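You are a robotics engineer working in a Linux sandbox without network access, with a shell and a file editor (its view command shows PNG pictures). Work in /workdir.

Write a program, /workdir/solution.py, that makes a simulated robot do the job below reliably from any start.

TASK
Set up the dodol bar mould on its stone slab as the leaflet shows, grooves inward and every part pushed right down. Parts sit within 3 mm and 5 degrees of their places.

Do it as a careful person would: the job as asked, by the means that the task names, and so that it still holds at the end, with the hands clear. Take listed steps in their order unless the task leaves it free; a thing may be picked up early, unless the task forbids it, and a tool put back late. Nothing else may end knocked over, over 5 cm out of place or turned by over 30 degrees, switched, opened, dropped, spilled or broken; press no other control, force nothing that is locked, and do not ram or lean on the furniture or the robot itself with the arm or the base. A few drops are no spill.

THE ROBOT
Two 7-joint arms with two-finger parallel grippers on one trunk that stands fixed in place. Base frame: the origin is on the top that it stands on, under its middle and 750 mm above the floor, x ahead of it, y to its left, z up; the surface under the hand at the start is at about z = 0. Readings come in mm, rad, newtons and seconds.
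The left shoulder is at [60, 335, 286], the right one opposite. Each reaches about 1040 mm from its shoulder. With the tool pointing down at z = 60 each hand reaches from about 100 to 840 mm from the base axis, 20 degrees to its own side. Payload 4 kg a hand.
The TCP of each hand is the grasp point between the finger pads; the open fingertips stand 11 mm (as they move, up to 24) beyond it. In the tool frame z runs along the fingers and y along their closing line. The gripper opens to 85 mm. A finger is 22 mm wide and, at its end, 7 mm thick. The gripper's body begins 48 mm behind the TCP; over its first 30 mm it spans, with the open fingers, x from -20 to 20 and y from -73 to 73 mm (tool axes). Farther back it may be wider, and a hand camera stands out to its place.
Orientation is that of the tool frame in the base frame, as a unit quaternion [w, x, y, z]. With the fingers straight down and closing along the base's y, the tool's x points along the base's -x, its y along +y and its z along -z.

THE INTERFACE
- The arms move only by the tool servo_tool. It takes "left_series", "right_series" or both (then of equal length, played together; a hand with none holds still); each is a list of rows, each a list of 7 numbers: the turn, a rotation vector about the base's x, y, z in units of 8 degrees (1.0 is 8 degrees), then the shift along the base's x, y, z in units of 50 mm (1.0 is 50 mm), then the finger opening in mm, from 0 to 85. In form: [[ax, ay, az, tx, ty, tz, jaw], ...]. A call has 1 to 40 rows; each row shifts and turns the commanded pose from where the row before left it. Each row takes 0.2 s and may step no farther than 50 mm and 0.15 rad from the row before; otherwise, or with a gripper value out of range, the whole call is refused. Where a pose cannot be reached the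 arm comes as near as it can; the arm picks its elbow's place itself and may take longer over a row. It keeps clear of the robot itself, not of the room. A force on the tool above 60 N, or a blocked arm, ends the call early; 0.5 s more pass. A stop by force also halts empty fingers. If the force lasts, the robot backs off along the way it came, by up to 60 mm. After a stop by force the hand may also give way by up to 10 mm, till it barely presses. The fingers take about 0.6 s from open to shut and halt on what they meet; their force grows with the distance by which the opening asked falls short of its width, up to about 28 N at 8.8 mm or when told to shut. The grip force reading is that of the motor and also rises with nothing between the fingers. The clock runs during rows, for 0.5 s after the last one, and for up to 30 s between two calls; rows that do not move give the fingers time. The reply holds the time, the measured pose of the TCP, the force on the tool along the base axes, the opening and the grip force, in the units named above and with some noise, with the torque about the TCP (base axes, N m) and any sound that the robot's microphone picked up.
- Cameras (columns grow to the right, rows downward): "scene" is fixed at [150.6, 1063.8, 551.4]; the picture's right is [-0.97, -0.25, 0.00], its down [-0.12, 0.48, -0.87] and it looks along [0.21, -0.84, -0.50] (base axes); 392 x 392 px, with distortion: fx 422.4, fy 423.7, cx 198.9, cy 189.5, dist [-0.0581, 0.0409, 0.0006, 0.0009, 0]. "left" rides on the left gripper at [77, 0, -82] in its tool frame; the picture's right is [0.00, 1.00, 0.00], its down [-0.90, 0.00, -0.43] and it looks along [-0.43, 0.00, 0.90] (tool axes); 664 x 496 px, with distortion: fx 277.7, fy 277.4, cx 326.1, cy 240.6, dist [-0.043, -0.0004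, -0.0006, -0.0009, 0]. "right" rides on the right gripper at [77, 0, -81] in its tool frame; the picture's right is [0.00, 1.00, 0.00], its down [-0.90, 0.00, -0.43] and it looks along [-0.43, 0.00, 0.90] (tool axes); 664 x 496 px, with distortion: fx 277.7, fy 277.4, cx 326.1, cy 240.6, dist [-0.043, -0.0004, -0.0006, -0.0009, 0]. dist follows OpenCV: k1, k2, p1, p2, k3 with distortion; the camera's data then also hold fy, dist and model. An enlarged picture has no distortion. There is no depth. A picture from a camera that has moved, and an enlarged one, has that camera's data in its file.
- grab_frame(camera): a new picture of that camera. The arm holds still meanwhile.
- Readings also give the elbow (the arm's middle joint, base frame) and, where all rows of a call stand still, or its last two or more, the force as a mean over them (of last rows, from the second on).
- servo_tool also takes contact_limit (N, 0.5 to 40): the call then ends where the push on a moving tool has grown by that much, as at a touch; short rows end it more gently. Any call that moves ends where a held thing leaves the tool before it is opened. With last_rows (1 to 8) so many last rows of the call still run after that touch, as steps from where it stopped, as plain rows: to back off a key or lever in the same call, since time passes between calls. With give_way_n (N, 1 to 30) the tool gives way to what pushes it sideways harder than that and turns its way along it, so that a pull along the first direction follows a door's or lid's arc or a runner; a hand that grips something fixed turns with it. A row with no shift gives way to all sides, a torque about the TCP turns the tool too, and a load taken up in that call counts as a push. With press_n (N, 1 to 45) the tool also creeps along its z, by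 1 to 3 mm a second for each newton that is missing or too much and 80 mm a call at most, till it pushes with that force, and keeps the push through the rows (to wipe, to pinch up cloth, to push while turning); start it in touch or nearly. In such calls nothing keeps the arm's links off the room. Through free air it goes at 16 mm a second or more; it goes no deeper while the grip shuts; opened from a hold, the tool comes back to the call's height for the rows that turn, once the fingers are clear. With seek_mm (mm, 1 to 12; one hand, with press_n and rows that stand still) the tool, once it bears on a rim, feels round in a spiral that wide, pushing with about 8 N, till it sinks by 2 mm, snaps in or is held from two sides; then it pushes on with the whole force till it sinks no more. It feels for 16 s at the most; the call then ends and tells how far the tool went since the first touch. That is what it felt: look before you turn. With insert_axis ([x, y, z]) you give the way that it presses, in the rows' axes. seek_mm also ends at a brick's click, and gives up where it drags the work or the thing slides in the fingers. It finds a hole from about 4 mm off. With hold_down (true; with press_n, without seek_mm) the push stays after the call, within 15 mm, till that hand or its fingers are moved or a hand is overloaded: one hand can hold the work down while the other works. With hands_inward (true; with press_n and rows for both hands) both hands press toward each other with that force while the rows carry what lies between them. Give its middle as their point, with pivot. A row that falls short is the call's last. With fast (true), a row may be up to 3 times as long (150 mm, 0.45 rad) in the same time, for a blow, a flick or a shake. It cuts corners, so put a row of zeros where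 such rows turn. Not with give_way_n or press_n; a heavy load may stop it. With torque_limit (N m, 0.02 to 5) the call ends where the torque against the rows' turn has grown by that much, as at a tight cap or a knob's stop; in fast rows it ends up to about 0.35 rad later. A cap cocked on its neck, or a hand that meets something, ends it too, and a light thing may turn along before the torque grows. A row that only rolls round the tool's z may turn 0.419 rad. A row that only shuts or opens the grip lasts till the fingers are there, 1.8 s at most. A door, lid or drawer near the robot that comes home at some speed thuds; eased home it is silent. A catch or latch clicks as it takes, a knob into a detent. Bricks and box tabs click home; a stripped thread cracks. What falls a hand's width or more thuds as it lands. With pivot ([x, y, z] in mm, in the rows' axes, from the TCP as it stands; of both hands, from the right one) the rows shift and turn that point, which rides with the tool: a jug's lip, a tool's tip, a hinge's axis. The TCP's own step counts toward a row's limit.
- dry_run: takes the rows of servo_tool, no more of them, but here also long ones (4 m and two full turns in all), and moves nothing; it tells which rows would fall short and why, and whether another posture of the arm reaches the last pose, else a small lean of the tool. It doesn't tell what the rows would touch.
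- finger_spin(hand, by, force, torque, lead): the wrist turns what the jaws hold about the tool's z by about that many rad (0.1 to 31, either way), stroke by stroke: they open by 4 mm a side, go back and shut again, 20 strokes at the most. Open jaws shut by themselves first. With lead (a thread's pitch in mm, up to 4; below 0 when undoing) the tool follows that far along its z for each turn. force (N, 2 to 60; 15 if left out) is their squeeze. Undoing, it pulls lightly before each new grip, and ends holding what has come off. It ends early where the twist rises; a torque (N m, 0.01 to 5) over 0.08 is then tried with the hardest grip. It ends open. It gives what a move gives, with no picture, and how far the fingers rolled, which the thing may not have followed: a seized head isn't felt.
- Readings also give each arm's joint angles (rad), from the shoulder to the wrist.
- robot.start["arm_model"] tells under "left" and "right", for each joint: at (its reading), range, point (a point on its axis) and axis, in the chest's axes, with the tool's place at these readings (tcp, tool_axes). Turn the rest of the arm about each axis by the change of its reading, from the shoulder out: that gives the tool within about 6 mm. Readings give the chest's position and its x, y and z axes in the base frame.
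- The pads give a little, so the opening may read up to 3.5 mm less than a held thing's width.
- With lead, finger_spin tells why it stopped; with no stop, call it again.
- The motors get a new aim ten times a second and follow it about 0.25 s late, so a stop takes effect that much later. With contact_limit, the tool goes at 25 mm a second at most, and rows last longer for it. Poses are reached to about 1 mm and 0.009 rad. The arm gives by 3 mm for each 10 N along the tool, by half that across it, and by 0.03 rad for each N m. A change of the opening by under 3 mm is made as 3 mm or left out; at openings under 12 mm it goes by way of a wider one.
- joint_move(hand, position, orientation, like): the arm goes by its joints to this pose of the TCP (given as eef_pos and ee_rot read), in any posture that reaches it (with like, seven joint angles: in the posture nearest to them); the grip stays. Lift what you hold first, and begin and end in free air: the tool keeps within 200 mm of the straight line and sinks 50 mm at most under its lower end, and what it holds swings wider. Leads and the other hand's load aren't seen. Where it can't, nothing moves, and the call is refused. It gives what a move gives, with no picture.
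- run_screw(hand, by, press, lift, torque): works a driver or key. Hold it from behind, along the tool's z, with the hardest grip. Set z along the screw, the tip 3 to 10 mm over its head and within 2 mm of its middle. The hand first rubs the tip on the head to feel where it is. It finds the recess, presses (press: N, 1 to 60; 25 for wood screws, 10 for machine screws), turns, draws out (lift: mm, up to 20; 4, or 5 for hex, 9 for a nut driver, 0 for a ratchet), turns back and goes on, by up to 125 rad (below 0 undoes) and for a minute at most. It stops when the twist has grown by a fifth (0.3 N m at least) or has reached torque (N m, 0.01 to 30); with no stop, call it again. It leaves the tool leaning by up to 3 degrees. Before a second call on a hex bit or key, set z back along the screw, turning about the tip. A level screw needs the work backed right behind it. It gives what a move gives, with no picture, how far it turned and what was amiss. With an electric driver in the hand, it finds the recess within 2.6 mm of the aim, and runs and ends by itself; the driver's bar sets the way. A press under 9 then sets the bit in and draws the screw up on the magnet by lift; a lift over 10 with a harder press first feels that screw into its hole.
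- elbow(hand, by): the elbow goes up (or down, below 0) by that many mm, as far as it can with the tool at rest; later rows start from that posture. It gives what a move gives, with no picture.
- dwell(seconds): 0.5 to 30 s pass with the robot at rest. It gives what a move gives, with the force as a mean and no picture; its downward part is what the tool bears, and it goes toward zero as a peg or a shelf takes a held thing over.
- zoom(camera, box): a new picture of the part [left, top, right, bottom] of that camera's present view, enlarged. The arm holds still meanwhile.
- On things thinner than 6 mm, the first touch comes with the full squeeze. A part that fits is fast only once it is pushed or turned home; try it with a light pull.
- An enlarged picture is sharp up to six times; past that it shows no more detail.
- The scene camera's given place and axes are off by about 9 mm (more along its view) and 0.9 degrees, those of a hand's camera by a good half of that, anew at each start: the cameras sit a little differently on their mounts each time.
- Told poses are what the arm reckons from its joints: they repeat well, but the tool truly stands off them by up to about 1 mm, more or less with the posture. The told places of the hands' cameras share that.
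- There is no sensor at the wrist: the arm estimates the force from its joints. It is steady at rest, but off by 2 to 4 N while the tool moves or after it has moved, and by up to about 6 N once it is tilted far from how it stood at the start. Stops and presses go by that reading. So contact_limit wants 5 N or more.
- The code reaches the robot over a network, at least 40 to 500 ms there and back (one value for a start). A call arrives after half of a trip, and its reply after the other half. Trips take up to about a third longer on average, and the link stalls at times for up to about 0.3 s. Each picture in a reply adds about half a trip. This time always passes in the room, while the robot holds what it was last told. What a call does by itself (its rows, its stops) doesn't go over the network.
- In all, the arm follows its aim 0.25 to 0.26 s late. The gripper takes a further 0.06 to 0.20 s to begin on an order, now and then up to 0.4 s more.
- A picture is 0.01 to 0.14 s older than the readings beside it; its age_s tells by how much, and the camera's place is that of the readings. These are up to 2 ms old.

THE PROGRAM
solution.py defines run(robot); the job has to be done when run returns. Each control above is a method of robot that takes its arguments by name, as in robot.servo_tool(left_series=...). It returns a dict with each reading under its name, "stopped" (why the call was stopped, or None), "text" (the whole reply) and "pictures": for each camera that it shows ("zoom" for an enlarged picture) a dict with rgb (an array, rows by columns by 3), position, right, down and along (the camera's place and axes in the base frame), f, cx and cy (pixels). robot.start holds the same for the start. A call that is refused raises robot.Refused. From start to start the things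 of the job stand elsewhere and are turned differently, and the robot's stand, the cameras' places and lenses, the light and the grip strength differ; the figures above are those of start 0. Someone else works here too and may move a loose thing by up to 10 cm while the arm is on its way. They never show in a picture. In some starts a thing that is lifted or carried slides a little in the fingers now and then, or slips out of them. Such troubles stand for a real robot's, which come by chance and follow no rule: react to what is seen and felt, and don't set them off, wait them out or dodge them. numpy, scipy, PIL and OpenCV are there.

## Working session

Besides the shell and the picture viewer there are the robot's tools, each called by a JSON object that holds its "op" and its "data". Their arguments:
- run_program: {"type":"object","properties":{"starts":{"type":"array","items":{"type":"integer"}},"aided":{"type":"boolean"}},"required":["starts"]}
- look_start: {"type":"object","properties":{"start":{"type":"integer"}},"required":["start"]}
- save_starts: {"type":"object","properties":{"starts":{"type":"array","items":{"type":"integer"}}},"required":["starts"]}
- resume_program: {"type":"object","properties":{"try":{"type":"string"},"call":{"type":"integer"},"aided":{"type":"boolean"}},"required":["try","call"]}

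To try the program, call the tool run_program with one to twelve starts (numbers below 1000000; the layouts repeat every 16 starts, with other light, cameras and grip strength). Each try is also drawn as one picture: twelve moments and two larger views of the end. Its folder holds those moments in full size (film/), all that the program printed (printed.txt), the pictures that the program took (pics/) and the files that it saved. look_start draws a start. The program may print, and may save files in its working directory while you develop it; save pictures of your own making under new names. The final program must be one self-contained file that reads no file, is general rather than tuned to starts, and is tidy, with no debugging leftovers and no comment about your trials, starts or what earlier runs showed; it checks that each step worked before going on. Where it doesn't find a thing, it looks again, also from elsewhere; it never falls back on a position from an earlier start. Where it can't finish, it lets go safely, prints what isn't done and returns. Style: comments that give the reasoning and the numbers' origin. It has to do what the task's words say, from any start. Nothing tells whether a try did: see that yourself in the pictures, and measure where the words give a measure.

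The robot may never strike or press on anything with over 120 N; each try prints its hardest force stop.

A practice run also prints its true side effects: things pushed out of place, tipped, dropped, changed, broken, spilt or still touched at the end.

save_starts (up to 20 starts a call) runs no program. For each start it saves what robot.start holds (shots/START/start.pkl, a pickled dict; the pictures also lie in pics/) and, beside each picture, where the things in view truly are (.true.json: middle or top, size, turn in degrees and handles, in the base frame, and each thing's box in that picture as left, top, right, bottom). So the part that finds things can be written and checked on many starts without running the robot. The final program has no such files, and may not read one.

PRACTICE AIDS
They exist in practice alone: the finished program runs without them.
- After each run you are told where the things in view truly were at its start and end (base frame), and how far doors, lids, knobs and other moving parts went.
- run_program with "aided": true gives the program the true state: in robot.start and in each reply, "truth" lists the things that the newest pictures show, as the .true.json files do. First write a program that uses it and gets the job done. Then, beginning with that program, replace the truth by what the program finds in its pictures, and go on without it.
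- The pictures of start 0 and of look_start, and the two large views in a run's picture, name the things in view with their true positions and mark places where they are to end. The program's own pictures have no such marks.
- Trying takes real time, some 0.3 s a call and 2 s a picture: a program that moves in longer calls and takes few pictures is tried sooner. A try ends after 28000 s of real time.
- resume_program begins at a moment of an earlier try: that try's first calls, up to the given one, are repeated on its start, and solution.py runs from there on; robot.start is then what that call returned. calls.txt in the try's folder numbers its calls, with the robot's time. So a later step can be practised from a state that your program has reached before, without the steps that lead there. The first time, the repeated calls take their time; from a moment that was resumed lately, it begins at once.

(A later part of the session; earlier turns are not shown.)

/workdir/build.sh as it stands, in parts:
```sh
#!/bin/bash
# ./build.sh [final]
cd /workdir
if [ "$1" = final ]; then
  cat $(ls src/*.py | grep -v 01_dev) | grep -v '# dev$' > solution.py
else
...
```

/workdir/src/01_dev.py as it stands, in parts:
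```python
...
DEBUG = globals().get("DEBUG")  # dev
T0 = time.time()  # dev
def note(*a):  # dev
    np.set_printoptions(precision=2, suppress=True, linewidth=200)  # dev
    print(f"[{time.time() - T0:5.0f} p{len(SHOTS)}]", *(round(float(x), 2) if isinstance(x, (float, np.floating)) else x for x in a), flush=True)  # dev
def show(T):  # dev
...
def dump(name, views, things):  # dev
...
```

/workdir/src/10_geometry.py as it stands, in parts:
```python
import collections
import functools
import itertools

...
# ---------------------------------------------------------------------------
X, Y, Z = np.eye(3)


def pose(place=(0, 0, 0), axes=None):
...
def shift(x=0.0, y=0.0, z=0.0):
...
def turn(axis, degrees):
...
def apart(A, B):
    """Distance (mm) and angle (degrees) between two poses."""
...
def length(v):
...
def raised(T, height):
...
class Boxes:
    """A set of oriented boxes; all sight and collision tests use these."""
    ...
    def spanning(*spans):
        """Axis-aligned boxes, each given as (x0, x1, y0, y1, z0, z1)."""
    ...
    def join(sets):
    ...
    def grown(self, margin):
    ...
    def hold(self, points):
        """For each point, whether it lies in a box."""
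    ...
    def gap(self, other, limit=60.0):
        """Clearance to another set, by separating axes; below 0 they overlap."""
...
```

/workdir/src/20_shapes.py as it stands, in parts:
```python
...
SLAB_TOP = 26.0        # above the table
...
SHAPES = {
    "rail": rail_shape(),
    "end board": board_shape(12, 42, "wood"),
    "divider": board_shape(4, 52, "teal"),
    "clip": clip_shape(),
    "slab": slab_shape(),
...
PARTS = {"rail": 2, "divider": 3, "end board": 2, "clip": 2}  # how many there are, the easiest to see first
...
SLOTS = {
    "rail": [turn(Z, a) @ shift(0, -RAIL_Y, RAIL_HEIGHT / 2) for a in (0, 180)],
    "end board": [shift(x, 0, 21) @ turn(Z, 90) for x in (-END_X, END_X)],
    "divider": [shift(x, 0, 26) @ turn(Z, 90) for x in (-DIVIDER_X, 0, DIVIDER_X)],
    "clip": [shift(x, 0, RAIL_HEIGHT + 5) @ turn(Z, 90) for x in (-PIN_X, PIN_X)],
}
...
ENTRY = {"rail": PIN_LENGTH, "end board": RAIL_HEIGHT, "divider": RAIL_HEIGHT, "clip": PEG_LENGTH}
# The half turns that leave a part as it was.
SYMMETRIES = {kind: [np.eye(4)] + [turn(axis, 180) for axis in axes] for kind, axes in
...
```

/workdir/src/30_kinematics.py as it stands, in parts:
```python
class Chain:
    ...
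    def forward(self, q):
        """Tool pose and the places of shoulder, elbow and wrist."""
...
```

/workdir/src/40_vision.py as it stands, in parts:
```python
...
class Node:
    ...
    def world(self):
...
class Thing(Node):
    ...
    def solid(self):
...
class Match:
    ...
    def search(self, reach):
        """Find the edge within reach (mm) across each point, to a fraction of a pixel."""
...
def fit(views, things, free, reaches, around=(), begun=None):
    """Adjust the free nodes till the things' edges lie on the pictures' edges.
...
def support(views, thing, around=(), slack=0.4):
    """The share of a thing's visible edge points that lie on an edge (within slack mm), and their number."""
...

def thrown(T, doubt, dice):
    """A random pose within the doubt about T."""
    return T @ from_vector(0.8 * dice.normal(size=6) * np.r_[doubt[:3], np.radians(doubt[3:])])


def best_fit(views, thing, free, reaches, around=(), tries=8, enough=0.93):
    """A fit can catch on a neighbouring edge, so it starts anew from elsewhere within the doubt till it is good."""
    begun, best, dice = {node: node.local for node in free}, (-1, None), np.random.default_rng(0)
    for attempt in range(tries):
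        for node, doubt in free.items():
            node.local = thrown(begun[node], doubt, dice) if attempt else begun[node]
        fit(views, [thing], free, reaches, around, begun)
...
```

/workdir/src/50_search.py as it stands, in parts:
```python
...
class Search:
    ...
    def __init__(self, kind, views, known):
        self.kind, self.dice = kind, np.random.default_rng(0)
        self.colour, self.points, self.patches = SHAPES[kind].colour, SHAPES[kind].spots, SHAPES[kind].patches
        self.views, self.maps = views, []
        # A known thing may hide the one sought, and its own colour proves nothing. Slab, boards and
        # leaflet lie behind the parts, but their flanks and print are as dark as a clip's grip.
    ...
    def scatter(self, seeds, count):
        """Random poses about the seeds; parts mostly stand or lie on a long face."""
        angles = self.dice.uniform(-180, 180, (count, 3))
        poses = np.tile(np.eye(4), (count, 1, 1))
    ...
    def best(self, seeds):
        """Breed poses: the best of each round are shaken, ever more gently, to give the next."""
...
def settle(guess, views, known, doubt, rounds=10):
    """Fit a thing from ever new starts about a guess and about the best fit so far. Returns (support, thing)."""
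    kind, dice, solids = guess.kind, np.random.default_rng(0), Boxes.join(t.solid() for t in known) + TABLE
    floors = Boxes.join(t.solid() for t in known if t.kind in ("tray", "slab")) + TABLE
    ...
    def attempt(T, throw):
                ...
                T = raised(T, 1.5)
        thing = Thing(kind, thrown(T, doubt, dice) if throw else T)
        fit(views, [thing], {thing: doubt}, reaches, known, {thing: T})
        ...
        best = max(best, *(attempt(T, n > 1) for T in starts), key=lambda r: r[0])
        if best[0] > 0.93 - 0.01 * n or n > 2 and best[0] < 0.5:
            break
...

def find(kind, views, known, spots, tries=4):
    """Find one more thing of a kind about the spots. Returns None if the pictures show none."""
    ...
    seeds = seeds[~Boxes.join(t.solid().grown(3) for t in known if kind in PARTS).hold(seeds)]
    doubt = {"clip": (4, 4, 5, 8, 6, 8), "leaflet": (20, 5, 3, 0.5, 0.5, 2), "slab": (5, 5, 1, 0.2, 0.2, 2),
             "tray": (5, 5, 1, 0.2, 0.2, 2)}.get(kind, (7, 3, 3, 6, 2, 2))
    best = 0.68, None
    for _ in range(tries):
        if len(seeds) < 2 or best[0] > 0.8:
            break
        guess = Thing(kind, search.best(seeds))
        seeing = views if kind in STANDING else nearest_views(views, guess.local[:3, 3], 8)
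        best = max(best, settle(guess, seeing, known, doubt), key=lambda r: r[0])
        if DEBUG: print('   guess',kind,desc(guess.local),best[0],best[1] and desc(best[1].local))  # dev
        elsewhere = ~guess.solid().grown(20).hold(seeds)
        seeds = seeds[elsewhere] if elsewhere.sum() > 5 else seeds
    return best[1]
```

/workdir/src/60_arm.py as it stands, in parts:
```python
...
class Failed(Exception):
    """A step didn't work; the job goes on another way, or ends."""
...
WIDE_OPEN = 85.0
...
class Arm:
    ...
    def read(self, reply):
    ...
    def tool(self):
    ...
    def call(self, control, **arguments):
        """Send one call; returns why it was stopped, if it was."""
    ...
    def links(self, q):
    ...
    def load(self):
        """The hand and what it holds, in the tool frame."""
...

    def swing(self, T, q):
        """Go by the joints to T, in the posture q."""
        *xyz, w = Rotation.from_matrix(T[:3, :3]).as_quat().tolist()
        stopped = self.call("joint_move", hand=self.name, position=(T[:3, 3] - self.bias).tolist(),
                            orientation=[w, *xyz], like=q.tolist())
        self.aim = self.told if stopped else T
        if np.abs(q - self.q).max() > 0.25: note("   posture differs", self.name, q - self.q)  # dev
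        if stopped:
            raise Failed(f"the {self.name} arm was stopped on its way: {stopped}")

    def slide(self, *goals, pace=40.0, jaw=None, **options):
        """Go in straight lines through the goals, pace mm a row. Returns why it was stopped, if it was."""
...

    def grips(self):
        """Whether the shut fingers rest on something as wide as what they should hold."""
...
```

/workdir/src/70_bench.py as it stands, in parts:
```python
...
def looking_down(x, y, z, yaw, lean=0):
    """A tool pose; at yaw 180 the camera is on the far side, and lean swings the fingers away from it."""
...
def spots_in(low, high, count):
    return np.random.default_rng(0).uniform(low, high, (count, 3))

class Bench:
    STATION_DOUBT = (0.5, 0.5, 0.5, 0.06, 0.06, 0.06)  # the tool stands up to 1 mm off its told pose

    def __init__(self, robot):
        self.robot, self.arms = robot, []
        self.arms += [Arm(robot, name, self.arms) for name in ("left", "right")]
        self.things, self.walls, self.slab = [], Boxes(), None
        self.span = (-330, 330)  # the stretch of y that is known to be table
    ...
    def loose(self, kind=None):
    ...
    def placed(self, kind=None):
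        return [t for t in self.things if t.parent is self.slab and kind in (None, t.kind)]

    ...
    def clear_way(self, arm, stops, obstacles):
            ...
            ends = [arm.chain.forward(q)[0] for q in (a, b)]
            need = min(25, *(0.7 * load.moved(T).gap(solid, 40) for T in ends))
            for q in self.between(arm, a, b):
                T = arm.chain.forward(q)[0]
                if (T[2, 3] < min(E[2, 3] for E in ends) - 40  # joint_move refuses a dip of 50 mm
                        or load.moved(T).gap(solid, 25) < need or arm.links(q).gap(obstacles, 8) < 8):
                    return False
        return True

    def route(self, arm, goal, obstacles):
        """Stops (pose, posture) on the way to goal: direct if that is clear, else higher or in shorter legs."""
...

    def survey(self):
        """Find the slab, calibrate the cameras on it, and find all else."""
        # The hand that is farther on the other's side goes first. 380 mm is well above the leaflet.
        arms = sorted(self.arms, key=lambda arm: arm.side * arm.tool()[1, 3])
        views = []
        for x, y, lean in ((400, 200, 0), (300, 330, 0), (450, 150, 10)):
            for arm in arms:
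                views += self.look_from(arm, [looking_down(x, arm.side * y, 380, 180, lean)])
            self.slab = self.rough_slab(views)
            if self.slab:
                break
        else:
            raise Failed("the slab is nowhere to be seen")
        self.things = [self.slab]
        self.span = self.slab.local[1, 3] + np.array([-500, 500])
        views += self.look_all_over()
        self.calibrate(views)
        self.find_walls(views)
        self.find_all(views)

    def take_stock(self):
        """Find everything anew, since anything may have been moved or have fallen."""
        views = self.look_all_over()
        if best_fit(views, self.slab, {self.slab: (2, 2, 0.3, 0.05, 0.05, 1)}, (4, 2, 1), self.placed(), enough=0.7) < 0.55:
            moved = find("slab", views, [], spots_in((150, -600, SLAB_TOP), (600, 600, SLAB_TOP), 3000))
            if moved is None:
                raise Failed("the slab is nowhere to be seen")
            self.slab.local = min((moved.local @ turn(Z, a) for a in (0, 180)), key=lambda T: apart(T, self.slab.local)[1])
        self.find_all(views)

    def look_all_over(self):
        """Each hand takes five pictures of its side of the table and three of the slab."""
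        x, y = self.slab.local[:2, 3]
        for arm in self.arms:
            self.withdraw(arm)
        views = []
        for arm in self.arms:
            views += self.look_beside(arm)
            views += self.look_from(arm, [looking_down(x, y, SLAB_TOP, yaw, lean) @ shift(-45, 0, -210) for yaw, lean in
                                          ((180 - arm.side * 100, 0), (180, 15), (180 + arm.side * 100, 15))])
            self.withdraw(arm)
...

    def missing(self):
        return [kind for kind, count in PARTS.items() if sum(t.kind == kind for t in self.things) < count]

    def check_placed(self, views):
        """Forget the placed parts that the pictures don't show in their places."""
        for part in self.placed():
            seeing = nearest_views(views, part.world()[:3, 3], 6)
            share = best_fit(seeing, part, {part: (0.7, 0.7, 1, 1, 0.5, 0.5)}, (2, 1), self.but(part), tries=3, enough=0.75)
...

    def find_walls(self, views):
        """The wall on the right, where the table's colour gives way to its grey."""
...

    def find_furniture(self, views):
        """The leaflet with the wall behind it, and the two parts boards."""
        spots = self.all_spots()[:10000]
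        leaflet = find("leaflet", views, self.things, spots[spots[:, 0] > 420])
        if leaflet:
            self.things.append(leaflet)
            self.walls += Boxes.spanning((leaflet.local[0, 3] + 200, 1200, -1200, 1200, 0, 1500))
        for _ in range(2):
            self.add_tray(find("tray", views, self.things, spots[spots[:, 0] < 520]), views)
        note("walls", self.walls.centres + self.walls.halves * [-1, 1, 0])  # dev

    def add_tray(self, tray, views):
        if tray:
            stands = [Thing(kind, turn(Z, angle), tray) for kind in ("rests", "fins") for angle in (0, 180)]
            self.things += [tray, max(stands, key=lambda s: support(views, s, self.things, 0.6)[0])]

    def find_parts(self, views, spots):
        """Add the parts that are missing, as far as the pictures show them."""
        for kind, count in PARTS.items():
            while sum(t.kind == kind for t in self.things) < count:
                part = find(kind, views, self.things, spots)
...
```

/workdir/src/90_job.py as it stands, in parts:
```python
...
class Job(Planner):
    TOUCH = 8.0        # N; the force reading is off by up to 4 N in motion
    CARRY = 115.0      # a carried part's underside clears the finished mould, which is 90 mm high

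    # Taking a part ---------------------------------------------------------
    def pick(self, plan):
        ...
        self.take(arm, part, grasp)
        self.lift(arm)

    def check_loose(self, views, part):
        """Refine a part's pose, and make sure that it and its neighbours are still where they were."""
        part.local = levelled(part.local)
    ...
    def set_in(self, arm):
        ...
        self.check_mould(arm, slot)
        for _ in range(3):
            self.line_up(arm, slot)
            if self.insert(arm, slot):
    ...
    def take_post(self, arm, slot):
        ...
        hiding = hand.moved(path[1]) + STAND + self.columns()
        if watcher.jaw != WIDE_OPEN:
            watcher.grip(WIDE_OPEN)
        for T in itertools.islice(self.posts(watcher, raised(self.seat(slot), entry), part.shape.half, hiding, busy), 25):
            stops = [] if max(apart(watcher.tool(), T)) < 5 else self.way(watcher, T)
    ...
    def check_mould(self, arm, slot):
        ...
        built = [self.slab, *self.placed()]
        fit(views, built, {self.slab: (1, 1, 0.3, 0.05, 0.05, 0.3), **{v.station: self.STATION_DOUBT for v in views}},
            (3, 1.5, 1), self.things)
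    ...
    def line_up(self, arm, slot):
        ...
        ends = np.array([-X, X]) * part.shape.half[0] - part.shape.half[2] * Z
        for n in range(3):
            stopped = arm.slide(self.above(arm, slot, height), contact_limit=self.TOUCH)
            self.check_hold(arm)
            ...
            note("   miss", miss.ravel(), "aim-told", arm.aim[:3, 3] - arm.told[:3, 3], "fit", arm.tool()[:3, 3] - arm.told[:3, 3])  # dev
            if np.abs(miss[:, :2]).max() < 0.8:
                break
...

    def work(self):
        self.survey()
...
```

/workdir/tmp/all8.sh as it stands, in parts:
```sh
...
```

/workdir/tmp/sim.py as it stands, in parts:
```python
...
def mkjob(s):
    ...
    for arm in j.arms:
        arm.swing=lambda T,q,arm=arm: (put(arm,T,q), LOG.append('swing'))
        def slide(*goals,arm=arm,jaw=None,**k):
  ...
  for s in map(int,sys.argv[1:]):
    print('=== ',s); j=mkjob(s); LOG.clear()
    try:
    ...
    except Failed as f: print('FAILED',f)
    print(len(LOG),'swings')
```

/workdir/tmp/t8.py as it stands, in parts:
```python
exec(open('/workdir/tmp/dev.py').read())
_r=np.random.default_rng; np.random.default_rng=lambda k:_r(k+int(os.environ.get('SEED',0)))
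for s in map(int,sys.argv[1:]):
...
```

```bash
cd /workdir; python - <<'EOF'
import re
def sub(f,a,b,n=1):
    s=open(f).read(); assert s.count(a)>=1,(f,a); s=s.replace(a,b) if n==0 else s.replace(a,b,n); open(f,'w').write(s)
sub('src/10_geometry.py','X, Y, Z = np.eye(3)\n','X, Y, Z = np.eye(3)\nDICE = np.random.default_rng(0)\n')
f='src/40_vision.py'
sub(f,'def thrown(T, doubt, dice):','def thrown(T, doubt):')
sub(f,'0.8 * dice.normal','0.8 * DICE.normal')
sub(f,'begun, best, dice = {node: node.local for node in free}, (-1, None), np.random.default_rng(0)','begun, best = {node: node.local for node in free}, (-1, None)')
sub(f,'thrown(begun[node], doubt, dice)','thrown(begun[node], doubt)')
f='src/50_search.py'
sub(f,'''        self.kind, self.dice = kind, np.random.default_rng(0)
        self.colour, self.points, self.patches = SHAPES[kind].colour, SHAPES[kind].spots, SHAPES[kind].patches
        self.views, self.maps = views, []
''','''        self.kind, self.views, self.maps = kind, views, []
        self.colour, self.points, self.patches = SHAPES[kind].colour, SHAPES[kind].spots, SHAPES[kind].patches
''')
sub(f,'self.dice.','DICE.',0)
sub(f,'kind, dice, solids = guess.kind, np.random.default_rng(0), Boxes','kind, solids = guess.kind, Boxes')
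sub(f,'thrown(T, doubt, dice)','thrown(T, doubt)')
sub(f,'if best[0] > 0.93 - 0.01 * n or n > 2 and best[0] < 0.5:','if best[0] > 0.93 - 0.01 * n or kind in PARTS and n > 2 and best[0] < 0.5:')
sub(f,'def find(kind, views, known, spots, tries=4):','def find(kind, views, known, spots):')
sub(f,'''    doubt = {"clip": (4, 4, 5, 8, 6, 8),''','''    doubt = {"clip": (4, 4, 5, 8, 6, 12),''')
sub(f,'''    best = 0.68, None
    for _ in range(tries):
        if len(seeds) < 2 or best[0] > 0.8:
            break
        guess = Thing(kind, search.best(seeds))
''','''    best, untried = (0.68, None), seeds
    for n in range(12 if kind == "clip" else 5):  # shadows are as black as a clip's grip, so there are more to rule out
        if len(seeds) < 2 or best[0] > 0.88 - 0.02 * n:
            break
        guess = Thing(kind, search.best(untried))
''')
sub(f,'''        elsewhere = ~guess.solid().grown(20).hold(seeds)
        seeds = seeds[elsewhere] if elsewhere.sum() > 5 else seeds
''','''        untried = untried[~guess.solid().grown(15).hold(untried)]
        untried = untried if len(untried) > 1 else seeds
''')
sub('src/70_bench.py','return np.random.default_rng(0).uniform(low, high, (count, 3))','return DICE.uniform(low, high, (count, 3))')
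sub('tmp/t8.py',"_r=np.random.default_rng; np.random.default_rng=lambda k:_r(k+int(os.environ.get('SEED',0)))","DICE=np.random.default_rng(int(os.environ.get('SEED',0)))")
EOF
for k in 1 2; do SEED=$k bash tmp/all8.sh tmp/t8.py; done
```

```text
0 18.3s []
1 9.7s []
2 10.6s []
3 9.1s []
4 5.3s []
5 5.4s []
6 6.1s ['divider 2.6 2.2 sup 0.97 [ 348. -522.   33.] t 0.2']
7 5.6s []
8 10.4s []
9 12.4s []
10 15.0s ['clip 1.5 10.5 sup 0.96 [379. 119.  14.] t 0.9', 'clip 0.1 0.3 sup 0.82 [460. 281.  22.] t 4.8']
11 9.6s []
12 9.6s ['tray 0.0 0.0 sup 0.81 [287. 230.   8.] t 4.2']
13 11.1s ['divider 3.4 1.8 sup 0.96 [ 351. -324.   33.] t 0.2']
14 5.9s []
15 5.1s []
0 8.0s []
1 4.6s []
2 5.2s []
3 4.8s []
4 4.6s []
5 4.9s []
6 6.2s []
7 4.7s []
8 4.9s []
9 6.3s []
10 9.8s ['clip 1.2 10.6 sup 0.94 [379. 119.  15.] t 0.3']
11 4.9s []
12 8.2s ['divider 4.1 5.0 sup 0.90 [ 245. -386.   39.] t 0.3']
13 9.5s ['divider 2.9 1.8 sup 0.96 [ 351. -324.   33.] t 0.2']
14 5.4s []
15 4.1s []
```

```bash
cd /workdir; python - <<'EOF'
def sub(f,a,b,n=1):
    s=open(f).read(); assert s.count(a)>=1,(f,a); s=s.replace(a,b) if n==0 else s.replace(a,b,n); open(f,'w').write(s)
f='src/60_arm.py'
sub(f,'''    def swing(self, T, q):
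        """Go by the joints to T, in the posture q."""
        *xyz, w = Rotation.from_matrix(T[:3, :3]).as_quat().tolist()
        stopped = self.call("joint_move", hand=self.name, position=(T[:3, 3] - self.bias).tolist(),
                            orientation=[w, *xyz], like=q.tolist())
''','''    def swing(self, T, q, splits=2):
        """Go by the joints to T, in the posture q. If that is refused, the same way is tried in shorter legs."""
        *xyz, w = Rotation.from_matrix(T[:3, :3]).as_quat().tolist()
        try:
            stopped = self.call("joint_move", hand=self.name, position=(T[:3, 3] - self.bias).tolist(),
                                orientation=[w, *xyz], like=q.tolist())
        except Failed:
            note("   refused", self.name, self.q, q, show(self.tool()), show(T))  # dev
            if not splits:
                raise
            midway = (self.q + q) / 2
            self.swing(self.chain.forward(midway)[0], midway, splits - 1)
            return self.swing(T, q, splits - 1)
''')
sub(f,'''            raise Failed(f"the {self.name} arm was stopped on its way: {stopped}")
''','''            raise Failed(f"the {self.name} arm was stopped on its way: {stopped}")
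        return None
''')
f='src/70_bench.py'
sub(f,'''            need = min(25, *(0.7 * load.moved(T).gap(solid, 40) for T in ends))
            for q in self.between(arm, a, b):
                T = arm.chain.forward(q)[0]
                if (T[2, 3] < min(E[2, 3] for E in ends) - 40  # joint_move refuses a dip of 50 mm
                        or load.moved(T).gap(solid, 25) < need or arm.links(q).gap(obstacles, 8) < 8):
                    return False
''','''            need = min(25, *(0.7 * load.moved(T).gap(solid, 40) for T in ends))
            line = np.linspace(ends[0][:3, 3], ends[1][:3, 3], 20)
            for q in self.between(arm, a, b):
                T = arm.chain.forward(q)[0]
                # joint_move takes no way that dips by 50 mm or strays 200 mm from the straight line.
                if (T[2, 3] < line[:, 2].min() - 40 or length(line - T[:3, 3]).min() > 180
                        or load.moved(T).gap(solid, 25) < need or arm.links(q).gap(obstacles, 8) < 8):
                    return False
''')
s=open(f).read()
a=s.index('    def survey(self):'); b=s.index('    def missing(self):')
s=s[:a]+'''    def survey(self):
        """Find the slab, calibrate the cameras on it, and find the wall. Returns the pictures."""
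        # The hand that is farther on the other's side goes first. 380 mm is well above the leaflet.
        arms = sorted(self.arms, key=lambda arm: arm.side * arm.tool()[1, 3])
        views = []
        for x, y, lean in ((400, 200, 0), (300, 330, 0), (450, 150, 10)):
            for arm in arms:
                views += self.look_from(arm, [looking_down(x, arm.side * y, 380, 180, lean)])
            self.slab = self.rough_slab(views)
            if self.slab:
                break
        else:
            raise Failed("the slab is nowhere to be seen")
        self.things = [self.slab]
        self.span = self.slab.local[1, 3] + np.array([-500, 500])
        views += self.look_all_over()
        self.calibrate(views)
        self.find_wall(views)
        self.surveyed = True
        return views

    def take_stock(self):
        """Find everything anew, since anything may have been moved or have fallen."""
        views = self.look_all_over() if self.surveyed else self.survey()
        self.check_built(views)
        self.things = [t for t in self.things if t not in self.loose()]
        self.find_furniture(views)
        self.find_parts(views)
        for arm in self.arms:
            if self.missing():
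                views = views + self.look_into_corners(arm)
                self.find_parts(views)
        fit(views, self.things, {**{t: (2, 2, 2, 2, 2, 2) for t in self.loose()}, self.slab: self.SLAB_DOUBT,
                                 **{v.station: self.STATION_DOUBT for v in views},
                                 **{arm.mount: (1, 1, 1, 0.2, 0.2, 0.2) for arm in self.arms}}, (1.5, 1))
        dump("stock", views, self.things)  # dev
        for part in self.loose():
            self.admit(part)

    def look_all_over(self):
        """Each hand takes five pictures of its side of the table and three of the slab."""
        for arm in self.arms:
            self.withdraw(arm)
        return [view for arm in self.arms for view in self.look_beside(arm) + self.look_at_slab(arm)]

    def look_at_slab(self, arm):
        """Three pictures from around the slab; the arm then withdraws."""
        above = [looking_down(*self.slab.local[:3, 3], yaw, lean) @ shift(-45, 0, -210)
                 for yaw, lean in ((180 - arm.side * 100, 0), (180, 15), (180 + arm.side * 100, 15))]
        views = self.look_from(arm, above)
        self.withdraw(arm)
        return views

'''+s[b:]
a=s.index('    def check_placed(self, views):'); b=s.index('        for part in self.placed():\n            seeing')
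s=s[:a]+'''    def check_built(self, views):
        """Find the slab again, and forget the placed parts that the pictures don't show in their places."""
        slab = self.slab
        if best_fit(views, slab, {slab: self.SLAB_DOUBT}, (4, 2, 1), self.but(slab), enough=0.7) < 0.55:
            moved = find("slab", views, [], spots_in((150, -600, SLAB_TOP), (600, 600, SLAB_TOP), 3000))
            if moved is None:
                raise Failed("the slab is nowhere to be seen")
            slab.local = min((moved.local @ turn(Z, a) for a in (0, 180)), key=lambda T: apart(T, slab.local)[1])
'''+s[b:]
a=s.index('    def find_furniture(self, views):'); b=s.index('        for kind, count in PARTS.items():\n            while')
s=s[:a]+'''    def find_furniture(self, views):
        """The leaflet and the two parts boards. The leaflet is in the arms' way, so it is never forgotten."""
        leaflets = [t for t in self.things if t.kind == "leaflet"]
        self.things, spots = [self.slab, *self.placed()], self.all_spots()[:10000]
        leaflet = find("leaflet", views, self.things, spots[spots[:, 0] > 420])
        if leaflet and not leaflets:  # the back wall stands behind its prop
            self.walls += Boxes.spanning((leaflet.local[0, 3] + 200, 1200, -1200, 1200, 0, 1500))
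        self.things += [leaflet] if leaflet else leaflets
        for _ in range(2):
            tray = find("tray", views, self.things, spots[spots[:, 0] < 520])
            if tray:
                stands = [Thing(kind, turn(Z, angle), tray) for kind in ("rests", "fins") for angle in (0, 180)]
                self.things += [tray, max(stands, key=lambda s: support(views, s, self.things, 0.6)[0])]
        note("furniture", [(t.kind, show(t.world())) for t in self.things if t.kind not in PARTS], self.walls.centres + self.walls.halves * [-1, 1, 0])  # dev

    def find_parts(self, views):
        """Add the parts that are missing, as far as the pictures show them."""
        spots = self.all_spots()
'''+s[b:]
s=s.replace('def find_walls(','def find_wall(')
s=s.replace('''    STATION_DOUBT = (0.5, 0.5, 0.5, 0.06, 0.06, 0.06)  # the tool stands up to 1 mm off its told pose
''','''    STATION_DOUBT = (0.5, 0.5, 0.5, 0.06, 0.06, 0.06)  # the tool stands up to 1 mm off its told pose
    SLAB_DOUBT = (1.5, 1.5, 0.02, 0.005, 0.005, 0.5)    # once it is measured, the slab can only slide on the table
''')
s=s.replace("self.things, self.walls, self.slab = [], Boxes(), None","self.things, self.walls, self.slab, self.surveyed = [], Boxes(), None, False")
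s=s.replace("return [t for t in self.things if t.parent is self.slab and kind in (None, t.kind)]","return [t for t in self.things if self.slab and t.parent is self.slab and kind in (None, t.kind)]")
open(f,'w').write(s)
f='src/90_job.py'
sub(f,"{self.slab: (1, 1, 0.3, 0.05, 0.05, 0.3), **{v.station","{self.slab: self.SLAB_DOUBT, **{v.station")
sub(f,"            if np.abs(miss[:, :2]).max() < 0.8:","            if np.abs(miss[:, :2]).max() < LEEWAY[part.kind]:")
sub(f,"        for n in range(3):\n            stopped","        for _ in range(3):\n            stopped")
s=open(f).read()
a=s.index('    def work(self):')
s=s[:a]+'''    def inspect(self):
        """A last look from all round the finished mould; it leaves both hands well clear."""
        for arm in self.arms:
            self.lift(arm)
            arm.grip(WIDE_OPEN)
        self.check_built([view for arm in self.arms for view in self.look_at_slab(arm)])
        if self.next_kind():
            raise Failed(f"a {self.next_kind()} is no longer in its place")

    def work(self):
        """Build the mould. After any mishap the hands are cleared and everything is looked for anew."""
        for _ in range(self.ATTEMPTS):
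            try:
                self.clear_hands()
                self.take_stock()
                while self.next_kind():
                    self.add_part(self.next_kind())
                return self.inspect()
            except Failed as failure:
                note("FAILED", failure)  # dev
                print(f"Mishap: {failure}.")
        return self.give_up()

    def give_up(self):
        """Leave the hands empty and clear. A part that has no free place is lowered till it rests, and let go."""
        with contextlib.suppress(Failed):
            self.clear_hands()
        for arm in self.arms:
            with contextlib.suppress(Failed):
                if arm.held:
                    arm.slide(raised(arm.tool(), -arm.tool()[2, 3]), contact_limit=self.TOUCH)
                    self.let_go(arm, arm.width + 16)
                    self.lift(arm)
                self.withdraw(arm)


def run(robot):
    job = Job(robot)
    try:  # dev
        job.work()  # dev
    except Exception: traceback.print_exc(file=__import__("sys").stdout)  # dev
    #FINAL job.work()
    undone = [f"{len(job.free_slots(kind))} x {kind}" for kind in SLOTS if job.free_slots(kind)]
    print("Not in place: " + ", ".join(undone) if undone else "The mould is set up.")
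'''
s=s.replace('''    CARRY = 115.0      # a carried part's underside clears the finished mould, which is 90 mm high
''','''    CARRY = 115.0      # a carried part's underside clears the finished mould, which is 90 mm high
    ATTEMPTS = 12      # enough for a mishap with each of the nine parts
''')
s=s.replace('''            self.lift(arm)
            arm.grip(WIDE_OPEN)

    def inspect''','''            self.lift(arm)
            arm.open_wide()

    def inspect''').replace('''            self.lift(arm)
            arm.grip(WIDE_OPEN)
        self.check_built''','''            self.lift(arm)
            arm.open_wide()
        self.check_built''').replace('''        if watcher.jaw != WIDE_OPEN:
            watcher.grip(WIDE_OPEN)
''','''        watcher.open_wide()
''')
open(f,'w').write(s)
sub('src/60_arm.py','''    def grips(self):''','''    def open_wide(self):
        """Wide open, the fingers hide the least of the picture."""
        if self.jaw != WIDE_OPEN:
            self.grip(WIDE_OPEN)

    def grips(self):''')
sub('src/10_geometry.py','import collections\n','import collections\nimport contextlib\n')
sub('src/20_shapes.py','''# The half turns that''','''# How far off (mm) it may be there. All have 0.5 mm of play; pins have a 2 mm chamfer, boards 0.8 mm roundings.
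LEEWAY = {"rail": 1.2, "end board": 0.8, "divider": 0.8, "clip": 1.2}
# The half turns that''')
sub('src/01_dev.py',"for x in a), flush=True)","for x in a), flush=True, file=LOG)")
sub('src/01_dev.py',"T0 = time.time()  # dev","T0 = time.time()  # dev\nLOG = None if 'mont' in globals() else open('log.txt', 'w')  # dev")
sub('build.sh',"grep -v '# dev$' >","grep -v '# dev$' | sed 's/#FINAL //' >")
EOF
sed -i "s/^LOG=\[\]/SW=[]/; s/LOG.append/SW.append/; s/LOG.clear/SW.clear/; s/len(LOG)/len(SW)/" tmp/sim.py
./build.sh; cat tmp/simall.sh; bash tmp/simall.sh >/dev/null 2>&1; grep -E "===|FAILED|swings|Error|handover" tmp/oall | tr '\n' ' ' | cut -c1-2500
```

```text
1921 solution.py
cd /workdir
OMP_NUM_THREADS=1 python tmp/sim.py 0 1 2 3 4 5 6 7 > tmp/o1 2>&1 &
OMP_NUM_THREADS=1 python tmp/sim.py 8 9 10 11 12 13 14 15 > tmp/o2 2>&1; wait
cat tmp/o1 tmp/o2 > tmp/oall
===  0 [    6 p0] handover [380.0 13.7 191.3] y180.0 p-0.4 r-135.0 [-0.0 0.0 17.8] y180.0 p-0.0 r180.0 [   10 p0] handover [326.0 -13.2 189.2] y-0.0 p-0.4 r-135.0 [24.0 0.0 20.0] y180.0 p-0.0 r180.0 54 swings ===  1 47 swings ===  2 47 swings ===  3 51 swings ===  4 43 swings ===  5 44 swings ===  6 47 swings ===  7 44 swings ===  8 45 swings ===  9 55 swings ===  10 [   51 p0] handover [331.5 18.3 188.4] y180.0 p-0.4 r-135.0 [-0.0 0.0 25.0] y180.0 p-0.0 r180.0 49 swings ===  11 50 swings ===  12 51 swings ===  13 50 swings ===  14 [  152 p0] handover [350.0 -29.0 296.7] y-90.0 p-67.5 r180.0 [-0.0 -0.0 -20.0] y180.0 p0.0 r0.0 50 swings ===  15 44 swings 
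```

{"op": "run_program", "data": {"starts": [16,26]}}

```text
start 16: the program ran to its end; ended at 807 s after 304 calls; force stops 0; side effects: none; picture: runs/011_start16/film.png
truly, at the start (base frame, mm): stone mould slab middle [402.0, 192.0, 26.0], turned -94.0 degrees; grooved side rail middle [162.0, 503.0, 27.0], turned 127.0 degrees; grooved side rail middle [529.0, 462.0, 17.0], turned 88.0 degrees; end board middle [404.0, -130.0, 29.0], turned -99.0 degrees; end board middle [532.0, -165.0, 6.0], turned 98.0 degrees; mould divider middle [236.0, -105.0, 34.0], turned -99.0 degrees; mould divider middle [290.0, -113.0, 34.0], turned -99.0 degrees; mould divider middle [345.0, -121.0, 34.0], turned -99.0 degrees; tie clip middle [294.0, 541.0, 25.0], turned 105.0 degrees; tie clip middle [383.0, 464.0, 27.0], turned -66.0 degrees; bar mould leaflet middle [637.0, 269.0, 133.0], turned -92.0 degrees; bar mould parts board middle [345.0, 487.0, 11.0], turned -90.0 degrees; bar mould parts board middle [345.0, -121.0, 10.0], turned -99.0 degrees
truly, at the end (base frame, mm): stone mould slab middle [402.0, 192.0, 26.0], turned -94.0 degrees; grooved side rail middle [457.0, 188.0, 48.0], turned -94.0 degrees; grooved side rail middle [347.0, 196.0, 48.0], turned -94.0 degrees; end board middle [408.0, 274.0, 48.0], turned 176.0 degrees; end board middle [396.0, 110.0, 48.0], turned -4.0 degrees; mould divider middle [403.0, 192.0, 53.0], turned 176.0 degrees; mould divider middle [398.0, 154.0, 53.0], turned 176.0 degrees; mould divider middle [405.0, 231.0, 53.0], turned 176.0 degrees; tie clip middle [410.0, 296.0, 74.0], turned -4.0 degrees; tie clip middle [394.0, 87.0, 74.0], turned -4.0 degrees; bar mould parts board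 middle [345.0, 487.0, 11.0], turned -90.0 degrees; bar mould parts board middle [345.0, -121.0, 10.0], turned -99.0 degrees; bar mould leaflet middle [648.0, 267.0, 133.0], turned -90.0 degrees
The mould is set up.

start 26: the program ran to its end; ended at 700 s after 291 calls; force stops 0; side effects: none; picture: runs/011_start26/film.png
truly, at the start (base frame, mm): stone mould slab middle [405.0, -109.0, 26.0], turned -82.0 degrees; grooved side rail middle [146.0, 213.0, 28.0], turned -19.0 degrees; grooved side rail middle [298.0, 211.0, 29.0], turned -99.0 degrees; end board middle [428.0, -462.0, 29.0], turned -101.0 degrees; end board middle [512.0, -363.0, 21.0], turned 89.0 degrees; mould divider middle [235.0, -412.0, 34.0], turned -90.0 degrees; mould divider middle [290.0, -412.0, 34.0], turned -90.0 degrees; mould divider middle [345.0, -412.0, 34.0], turned -90.0 degrees; tie clip middle [379.0, 119.0, 16.0], turned -137.0 degrees; tie clip middle [459.0, 281.0, 22.0], turned 95.0 degrees; bar mould leaflet middle [634.0, -43.0, 133.0], turned -92.0 degrees; bar mould parts board middle [327.0, 206.0, 11.0], turned -99.0 degrees; bar mould parts board middle [345.0, -412.0, 10.0], turned -90.0 degrees
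truly, at the end (base frame, mm): stone mould slab middle [405.0, -109.0, 26.0], turned -82.0 degrees; grooved side rail middle [350.0, -117.0, 48.0], turned 98.0 degrees; grooved side rail middle [459.0, -100.0, 48.0], turned -82.0 degrees; end board middle [393.0, -27.0, 48.0], turned -172.0 degrees; end board middle [417.0, -190.0, 48.0], turned 8.0 degrees; mould divider middle [410.0, -147.0, 53.0], turned 8.0 degrees; mould divider middle [399.0, -70.0, 53.0], turned 8.0 degrees; mould divider middle [405.0, -108.0, 53.0], turned 8.0 degrees; tie clip middle [389.0, -4.0, 74.0], turned -171.0 degrees; tie clip middle [420.0, -213.0, 74.0], turned -171.0 degrees; bar mould parts board middle [345.0, -412.0, 10.0], turned -90.0 degrees; bar mould parts board middle [327.0, 206.0, 11.0], turned -99.0 degrees
The mould is set up.
```

```bash
cd /workdir; head -60 runs/011_start16/log.txt | cut -c1-200
```

```text
[   44 p18] calibrated left 0.99 [4.29 2.67 0.88] [402.6 192.8 25.8] y85.7 p-0.0 r-0.0
[   44 p18] calibrated right 0.98 [ 1.42  5.36 -0.79] [401.0 193.3 26.0] y85.8 p-0.0 r-0.0
[   52 p18] furniture [('slab', '[401.3 193.2 26.1] y85.7 p-0.1 r-0.0'), ('leaflet', '[540.7 273.7 5.9] y-92.1 p-0.1 r-29.8'), ('tray', '[344.4 488.9 7.4] y179.9 p-0.2 r0.1'), ('rests', '[344.4 488.9 
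 [ 740.67 1200.    750.  ]]
[   53 p18] found rail [529.3 463.1 16.6] y88.1 p0.2 r-109.4 (np.float32(0.86152107), 638)
[   54 p18] found rail [162.4 504.2 27.6] y-52.4 p2.8 r3.0 (np.float32(0.95601), 846)
[   54 p18] found divider [235.0 -104.1 34.6] y-98.5 p0.0 r1.1 (np.float32(0.93333334), 285)
[   54 p18] found divider [289.4 -112.2 33.9] y-98.3 p1.0 r0.2 (np.float32(0.96345514), 301)
[   55 p18] found divider [344.2 -120.8 34.5] y-98.7 p0.0 r-0.1 (np.float32(0.95049506), 303)
[   55 p18] found end board [531.5 -164.1 5.1] y97.9 p0.3 r89.7 (np.float32(0.90948665), 307)
[   55 p18] found end board [403.3 -129.4 28.5] y81.2 p-0.1 r0.3 (np.float32(0.94386846), 277)
[   56 p18] found clip [383.6 465.5 27.1] y-65.8 p2.1 r4.0 (np.float32(0.9202847), 471)
[   56 p18] found clip [293.8 542.7 24.9] y-75.2 p0.1 r1.6 (np.float32(0.9524302), 421)
[   57 p18] pick rail [161.6 504.3 26.6] y-52.5 p2.8 r3.3 left cost 1.53 grasp [-6.2 0.0 19.8] y180.0 p-15.0 r180.0 36
[   61 p19]    sees True rail 0.92 147 [160.4 504.3 28.9] y-52.7 p1.7 r0.1
[   61 p19]    sees False clip 0.96 40 
[   61 p19]    sees False clip 0.96 86 
[   63 p20]    sees True rail 0.96 172 [161.1 503.1 26.7] y-52.6 p2.7 r0.5
[   63 p20]    sees False clip 0.8 17 
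[   63 p20]    sees False clip 0.95 96 
[   64 p20]    gripped 19.9 [0.6 0.5 1.7]
[   65 p20] set rail left [456.3 188.9 47.1] y85.6 p-0.1 r-0.0 tool [455.8 182.8 67.0] y-94.4 p-14.9 r-180.0
[   66 p20]    refused left [-1.38  0.14  0.04  2.33 -0.28  0.91 -0.6 ] [0.52 0.56 0.   1.77 0.29 0.95 0.94] [156.6 508.2 161.0] y127.4 p-17.4 r-179.9 [455.8 182.8 127.0] y-94.4 p-14.9 r-180.0
[   70 p20]    post [-245.12  -65.68  143.33]
[   75 p22]    slab 0.91 [401.0 192.7 26.1] y85.7 p-0.1 r-0.0
[   75 p22]    held 0.93 [ 0.13 -0.19  0.2  -0.08 -0.48 -0.14]
[   77 p24]    held 0.98 [ 0.11 -0.23  0.   -0.71  0.07 -0.  ]
[   77 p24]    miss [-0.07  0.88 27.77 -0.08 -0.19 27.95] aim-told [ 0.48 -0.16  0.28] fit [-1.4   0.31 -0.76]
[   78 p24]    entered -5.17 [-0.4  1.   2.4] [-0.64 -0.56 19.83 -0.16  0.19 -0.04]
[   79 p24]    down 0.35 [-3.2 -0.4  9.8] [-0.18 -0.46  0.35 -0.33  0.02  0.1 ]
[   80 p24]    pressed 0.35 [-5.7  0.  18.9] [-0.17 -0.52  0.35 -0.49  0.02  0.07]
[   82 p26]    seated 1.0 [-0.28 -0.55  0.25 -0.8   0.01  0.21]
[   87 p26] pick rail [529.3 463.3 16.5] y88.0 p0.1 r-110.0 left cost 9.3 grasp [60.0 -20.8 0.0] y180.0 p-0.0 r90.0 48
[   91 p27]    sees True rail 1.0 105 [529.5 464.1 15.9] y88.0 p0.1 r-109.7
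[   91 p27]    sees False clip 0.9 123 
[   92 p28]    sees True rail 0.95 128 [529.1 464.2 16.5] y87.9 p-0.1 r-109.0
[   92 p28]    sees False clip 0.0 0 
[   94 p28]    gripped 42.0 [-0.1 -0.1  1.6]
[   95 p28] handover [320.0 13.7 191.3] y-0.0 p-0.4 r135.0 [-0.0 0.0 17.8] y180.0 p-0.0 r180.0
[  104 p30]    held 0.99 [-0.67  0.04 -0.06 -0.09  0.07 -0.35]
[  107 p32]    held 0.99 [-0.33 -0.04 -0.01 -0.08 -0.   -0.01]
[  109 p32]    gripped 19.9 [ 0.3 -0.9 -5.2]
[  112 p32] set rail right [346.2 196.8 47.0] y-94.3 p0.1 r0.0 tool [346.2 196.8 64.9] y85.7 p-0.1 r180.0
[  115 p32]    post [229.36   0.   185.6 ]
[  120 p34]    slab 0.99 [401.7 192.6 26.1] y85.6 p-0.1 r-0.0
[  120 p34]    held 0.96 [-0.67  0.23  0.14 -0.11 -0.23 -0.17]
[  123 p36]    held 0.99 [ 0.21 -0.03  0.79 -0.13  0.01  0.04]
[  123 p36]    miss [ 0.03  0.28 27.54  0.03  0.68 28.72] aim-told [-0.02 -0.17  1.19] fit [ 0.69  0.21 -1.22]
[  124 p36]    entered -5.36 [-1.2 -0.6 -1.1] [ 0.1  -0.11 19.64  0.1   0.06  0.07]
[  125 p36]    down 1.44 [-1.5 -4.8  3.9] [-0.29  0.03  1.44  0.02 -0.03  0.07]
[  126 p36]    pressed 1.44 [ -5.  -11.2  20.9] [-0.29  0.03  1.44  0.02 -0.03  0.07]
[  130 p38]    seated 0.99 [-0.56  0.31  0.32 -0.24 -0.06  0.09]
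[  132 p38] pick end board [403.3 -129.6 28.4] y81.3 p-0.1 r0.2 right cost -0.03 grasp [-0.0 0.0 20.0] y180.0 p-0.0 r180.0 28
[  136 p39]    sees False divider 0.99 67 
[  136 p39]    sees False divider 1.0 69 
[  136 p39]    sees False end board 0.89 75 
[  136 p39]    sees True end board 0.99 86 [402.9 -129.2 29.2] y81.3 p-0.1 r0.6
[  137 p40]    sees False divider 0.98 90 
[  137 p40]    sees False divider 0.99 76 
[  137 p40]    sees False end board 0.95 87 
```

View /workdir/runs/011_start16/film.png

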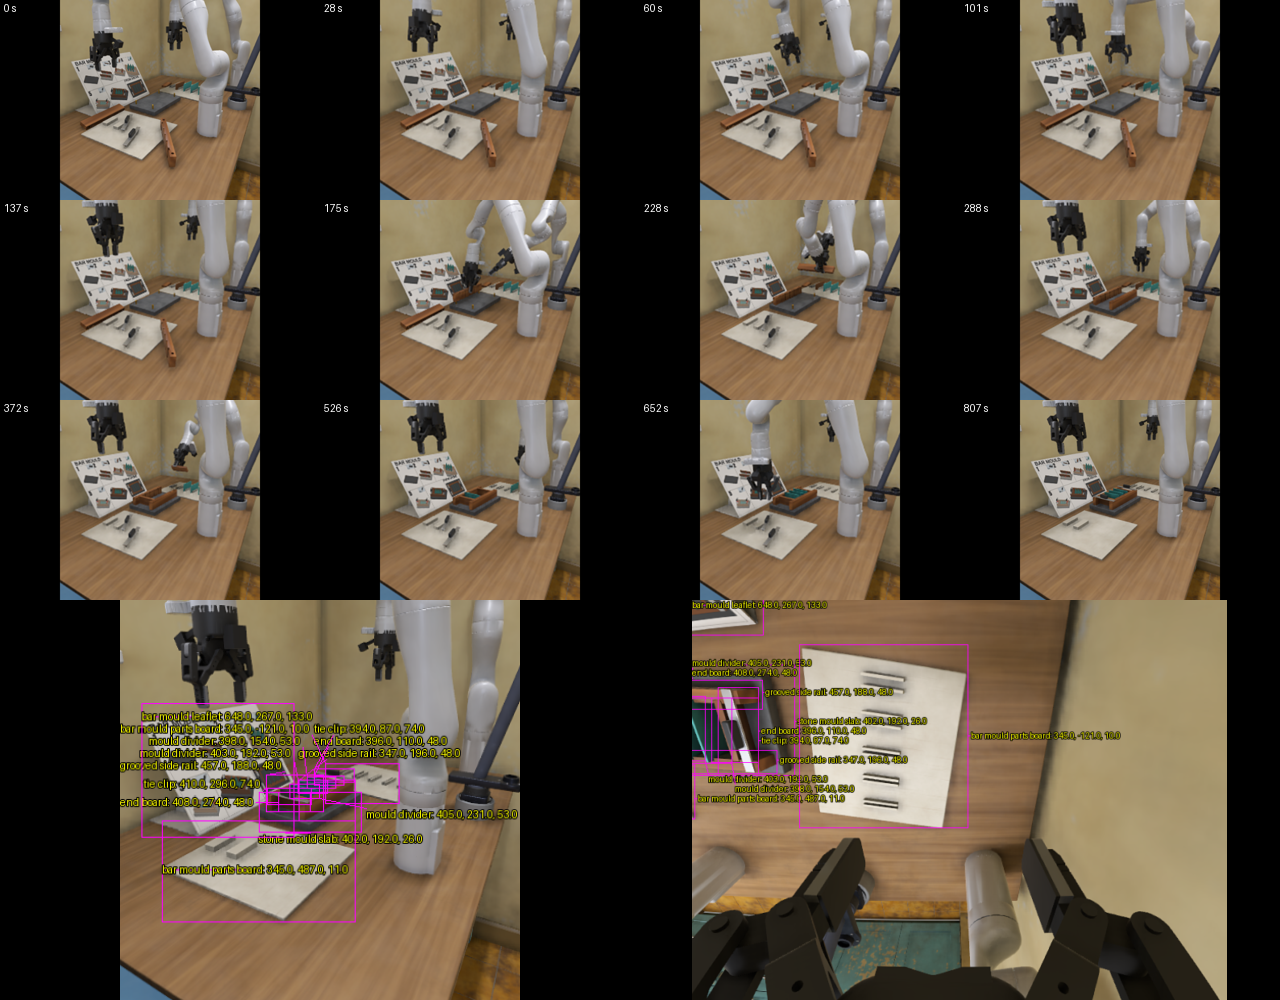

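```bash
cd /workdir; ls runs/011_start16/film; python - <<'EOF'
import cv2,glob,numpy as np
F=sorted(glob.glob('runs/011_start16/film/*.png'))
I=[cv2.imread(f,0).astype(np.float32) for f in F]
print(I[0].shape)
ref=I[0]
for f,i in zip(F,I):
    if i.shape!=ref.shape: continue
    t=ref[165:215,40:90]; r=cv2.matchTemplate(i[150:230,25:105],t,cv2.TM_CCOEFF_NORMED); print(f[-22:],cv2.minMaxLoc(r)[1::2])
EOF
sed -n 60,400p runs/011_start16/log.txt | grep -v "sees False" | grep -E "pick|set|refus|stopp|sought|FAIL|seated|hando|differs|placed" | cut -c1-210
```

```text
00_0s.png
01_28s.png
02_60s.png
03_101s.png
04_137s.png
05_175s.png
06_228s.png
07_288s.png
08_372s.png
09_526s.png
10_652s.png
11_807s.png
(400, 640)
start16/film/00_0s.png (1.0, (0, 0))
tart16/film/01_28s.png (1.0, (0, 0))
tart16/film/02_60s.png (1.0, (0, 0))
art16/film/03_101s.png (1.0, (0, 0))
art16/film/04_137s.png (1.0, (0, 0))
art16/film/05_175s.png (1.0, (0, 0))
art16/film/06_228s.png (1.0, (0, 0))
art16/film/07_288s.png (1.0, (0, 0))
art16/film/08_372s.png (1.0, (0, 0))
art16/film/09_526s.png (1.0, (0, 0))
art16/film/10_652s.png (1.0, (0, 0))
art16/film/11_807s.png (1.0, (0, 0))
[  140 p40] set end board right [408.1 274.5 47.0] y175.2 p-0.0 r0.1 tool [408.1 274.5 67.0] y175.2 p-0.0 r-179.9
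[  159 p46]    seated 0.99 [-0.15 -0.72  0.62  0.12  0.16 -0.24]
[  161 p46] pick end board [531.3 -164.3 5.4] y97.7 p-0.2 r89.5 right cost 2.52 grasp [-24.0 17.3 0.0] y-0.0 p-0.0 r90.0 58
[  169 p48] handover [374.0 -13.2 189.2] y-180.0 p-0.4 r135.0 [24.0 0.0 20.0] y180.0 p-0.0 r180.0
[  190 p52] set end board left [395.5 110.8 47.2] y175.1 p-0.0 r0.1 tool [419.4 108.8 67.2] y175.1 p-0.0 r-179.9
[  209 p58]    seated 0.97 [-0.95  0.15  0.41 -0.35  0.   -0.49]
[  211 p58] pick divider [344.0 -120.6 34.0] y-98.7 p0.0 r0.0 right cost -0.03 grasp [0.0 -0.0 23.9] y-0.0 p-0.0 r180.0 20
[  220 p60] set divider right [405.2 231.8 52.0] y175.4 p-0.0 r0.1 tool [405.2 231.8 75.9] y175.4 p-0.0 r-179.9
[  244 p66]    seated 1.0 [-1.02 -0.72  0.26  0.53 -0.05 -0.29]
[  246 p66] pick divider [234.8 -104.0 34.2] y-98.5 p0.0 r0.7 right cost -0.03 grasp [0.0 -0.0 23.9] y-0.0 p-0.0 r180.0 20
[  256 p68] set divider right [401.7 192.7 52.1] y175.3 p-0.0 r0.1 tool [401.7 192.7 76.0] y175.3 p-0.0 r-179.9
[  283 p76]    seated 1.0 [-0.85 -0.69  0.38  0.82 -0.02 -0.07]
[  284 p76] pick divider [289.2 -112.2 33.6] y-98.4 p0.6 r0.1 right cost -0.03 grasp [0.0 -0.0 23.9] y-0.0 p-0.0 r180.0 20
[  295 p78] set divider right [399.5 154.1 52.1] y175.4 p-0.0 r0.1 tool [399.4 154.1 76.0] y175.4 p-0.0 r-179.9
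[  318 p84]    seated 1.0 [ 0.48 -0.64  0.2   0.43 -0.03 -0.02]
[  320 p84] pick clip [383.4 465.7 26.4] y-65.9 p1.7 r4.4 left cost -0.08 grasp [-0.0 0.0 25.0] y180.0 p-0.0 r180.0 28
[  330 p86] set clip left [394.3 88.4 73.2] y175.6 p-0.0 r0.1 tool [394.3 88.4 98.2] y175.6 p-0.0 r-179.9
[  352 p92]    seated 0.99 [-0.65  0.23  0.43  0.32 -0.22 -0.14]
[  354 p92] pick clip [293.6 542.9 24.4] y-75.4 p-0.3 r1.3 left cost -0.05 grasp [-0.0 0.0 25.0] y180.0 p-0.0 r180.0 28
[  364 p94] set clip left [410.7 297.5 73.0] y175.5 p-0.0 r0.1 tool [410.7 297.5 98.0] y-4.5 p0.0 r179.9
[  384 p100]    seated 0.99 [-0.58  0.04  0.82 -0.07 -0.02 -0.04]
[  408 p106] placed rail 0.64 [ 0.27 -0.33  0.24  0.04  0.06  0.03]
[  408 p106] placed rail 0.71 [ 0.38 -0.97 -0.45 -0.51 -0.48  0.27]
[  408 p106] placed divider 0.98 [-0.52 -0.15  1.31  0.29 -0.05  0.16]
[  408 p106] placed divider 0.98 [ 0.29 -0.07  1.1   0.16 -0.07  0.22]
[  408 p106] placed divider 0.97 [-0.84 -0.19  1.34  0.07  0.    0.04]
[  408 p106] placed end board 0.96 [-1.15  0.29  0.81  0.02 -0.02 -0.02]
[  408 p106] placed end board 0.95 [-0.49 -0.25  0.83 -0.17  0.15 -0.06]
[  408 p106] placed clip 0.99 [-0.77  0.83  0.95  0.19  0.18  0.15]
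[  408 p106] placed clip 0.92 [-0.25  0.69  1.48  0.08  0.06  0.21]
```

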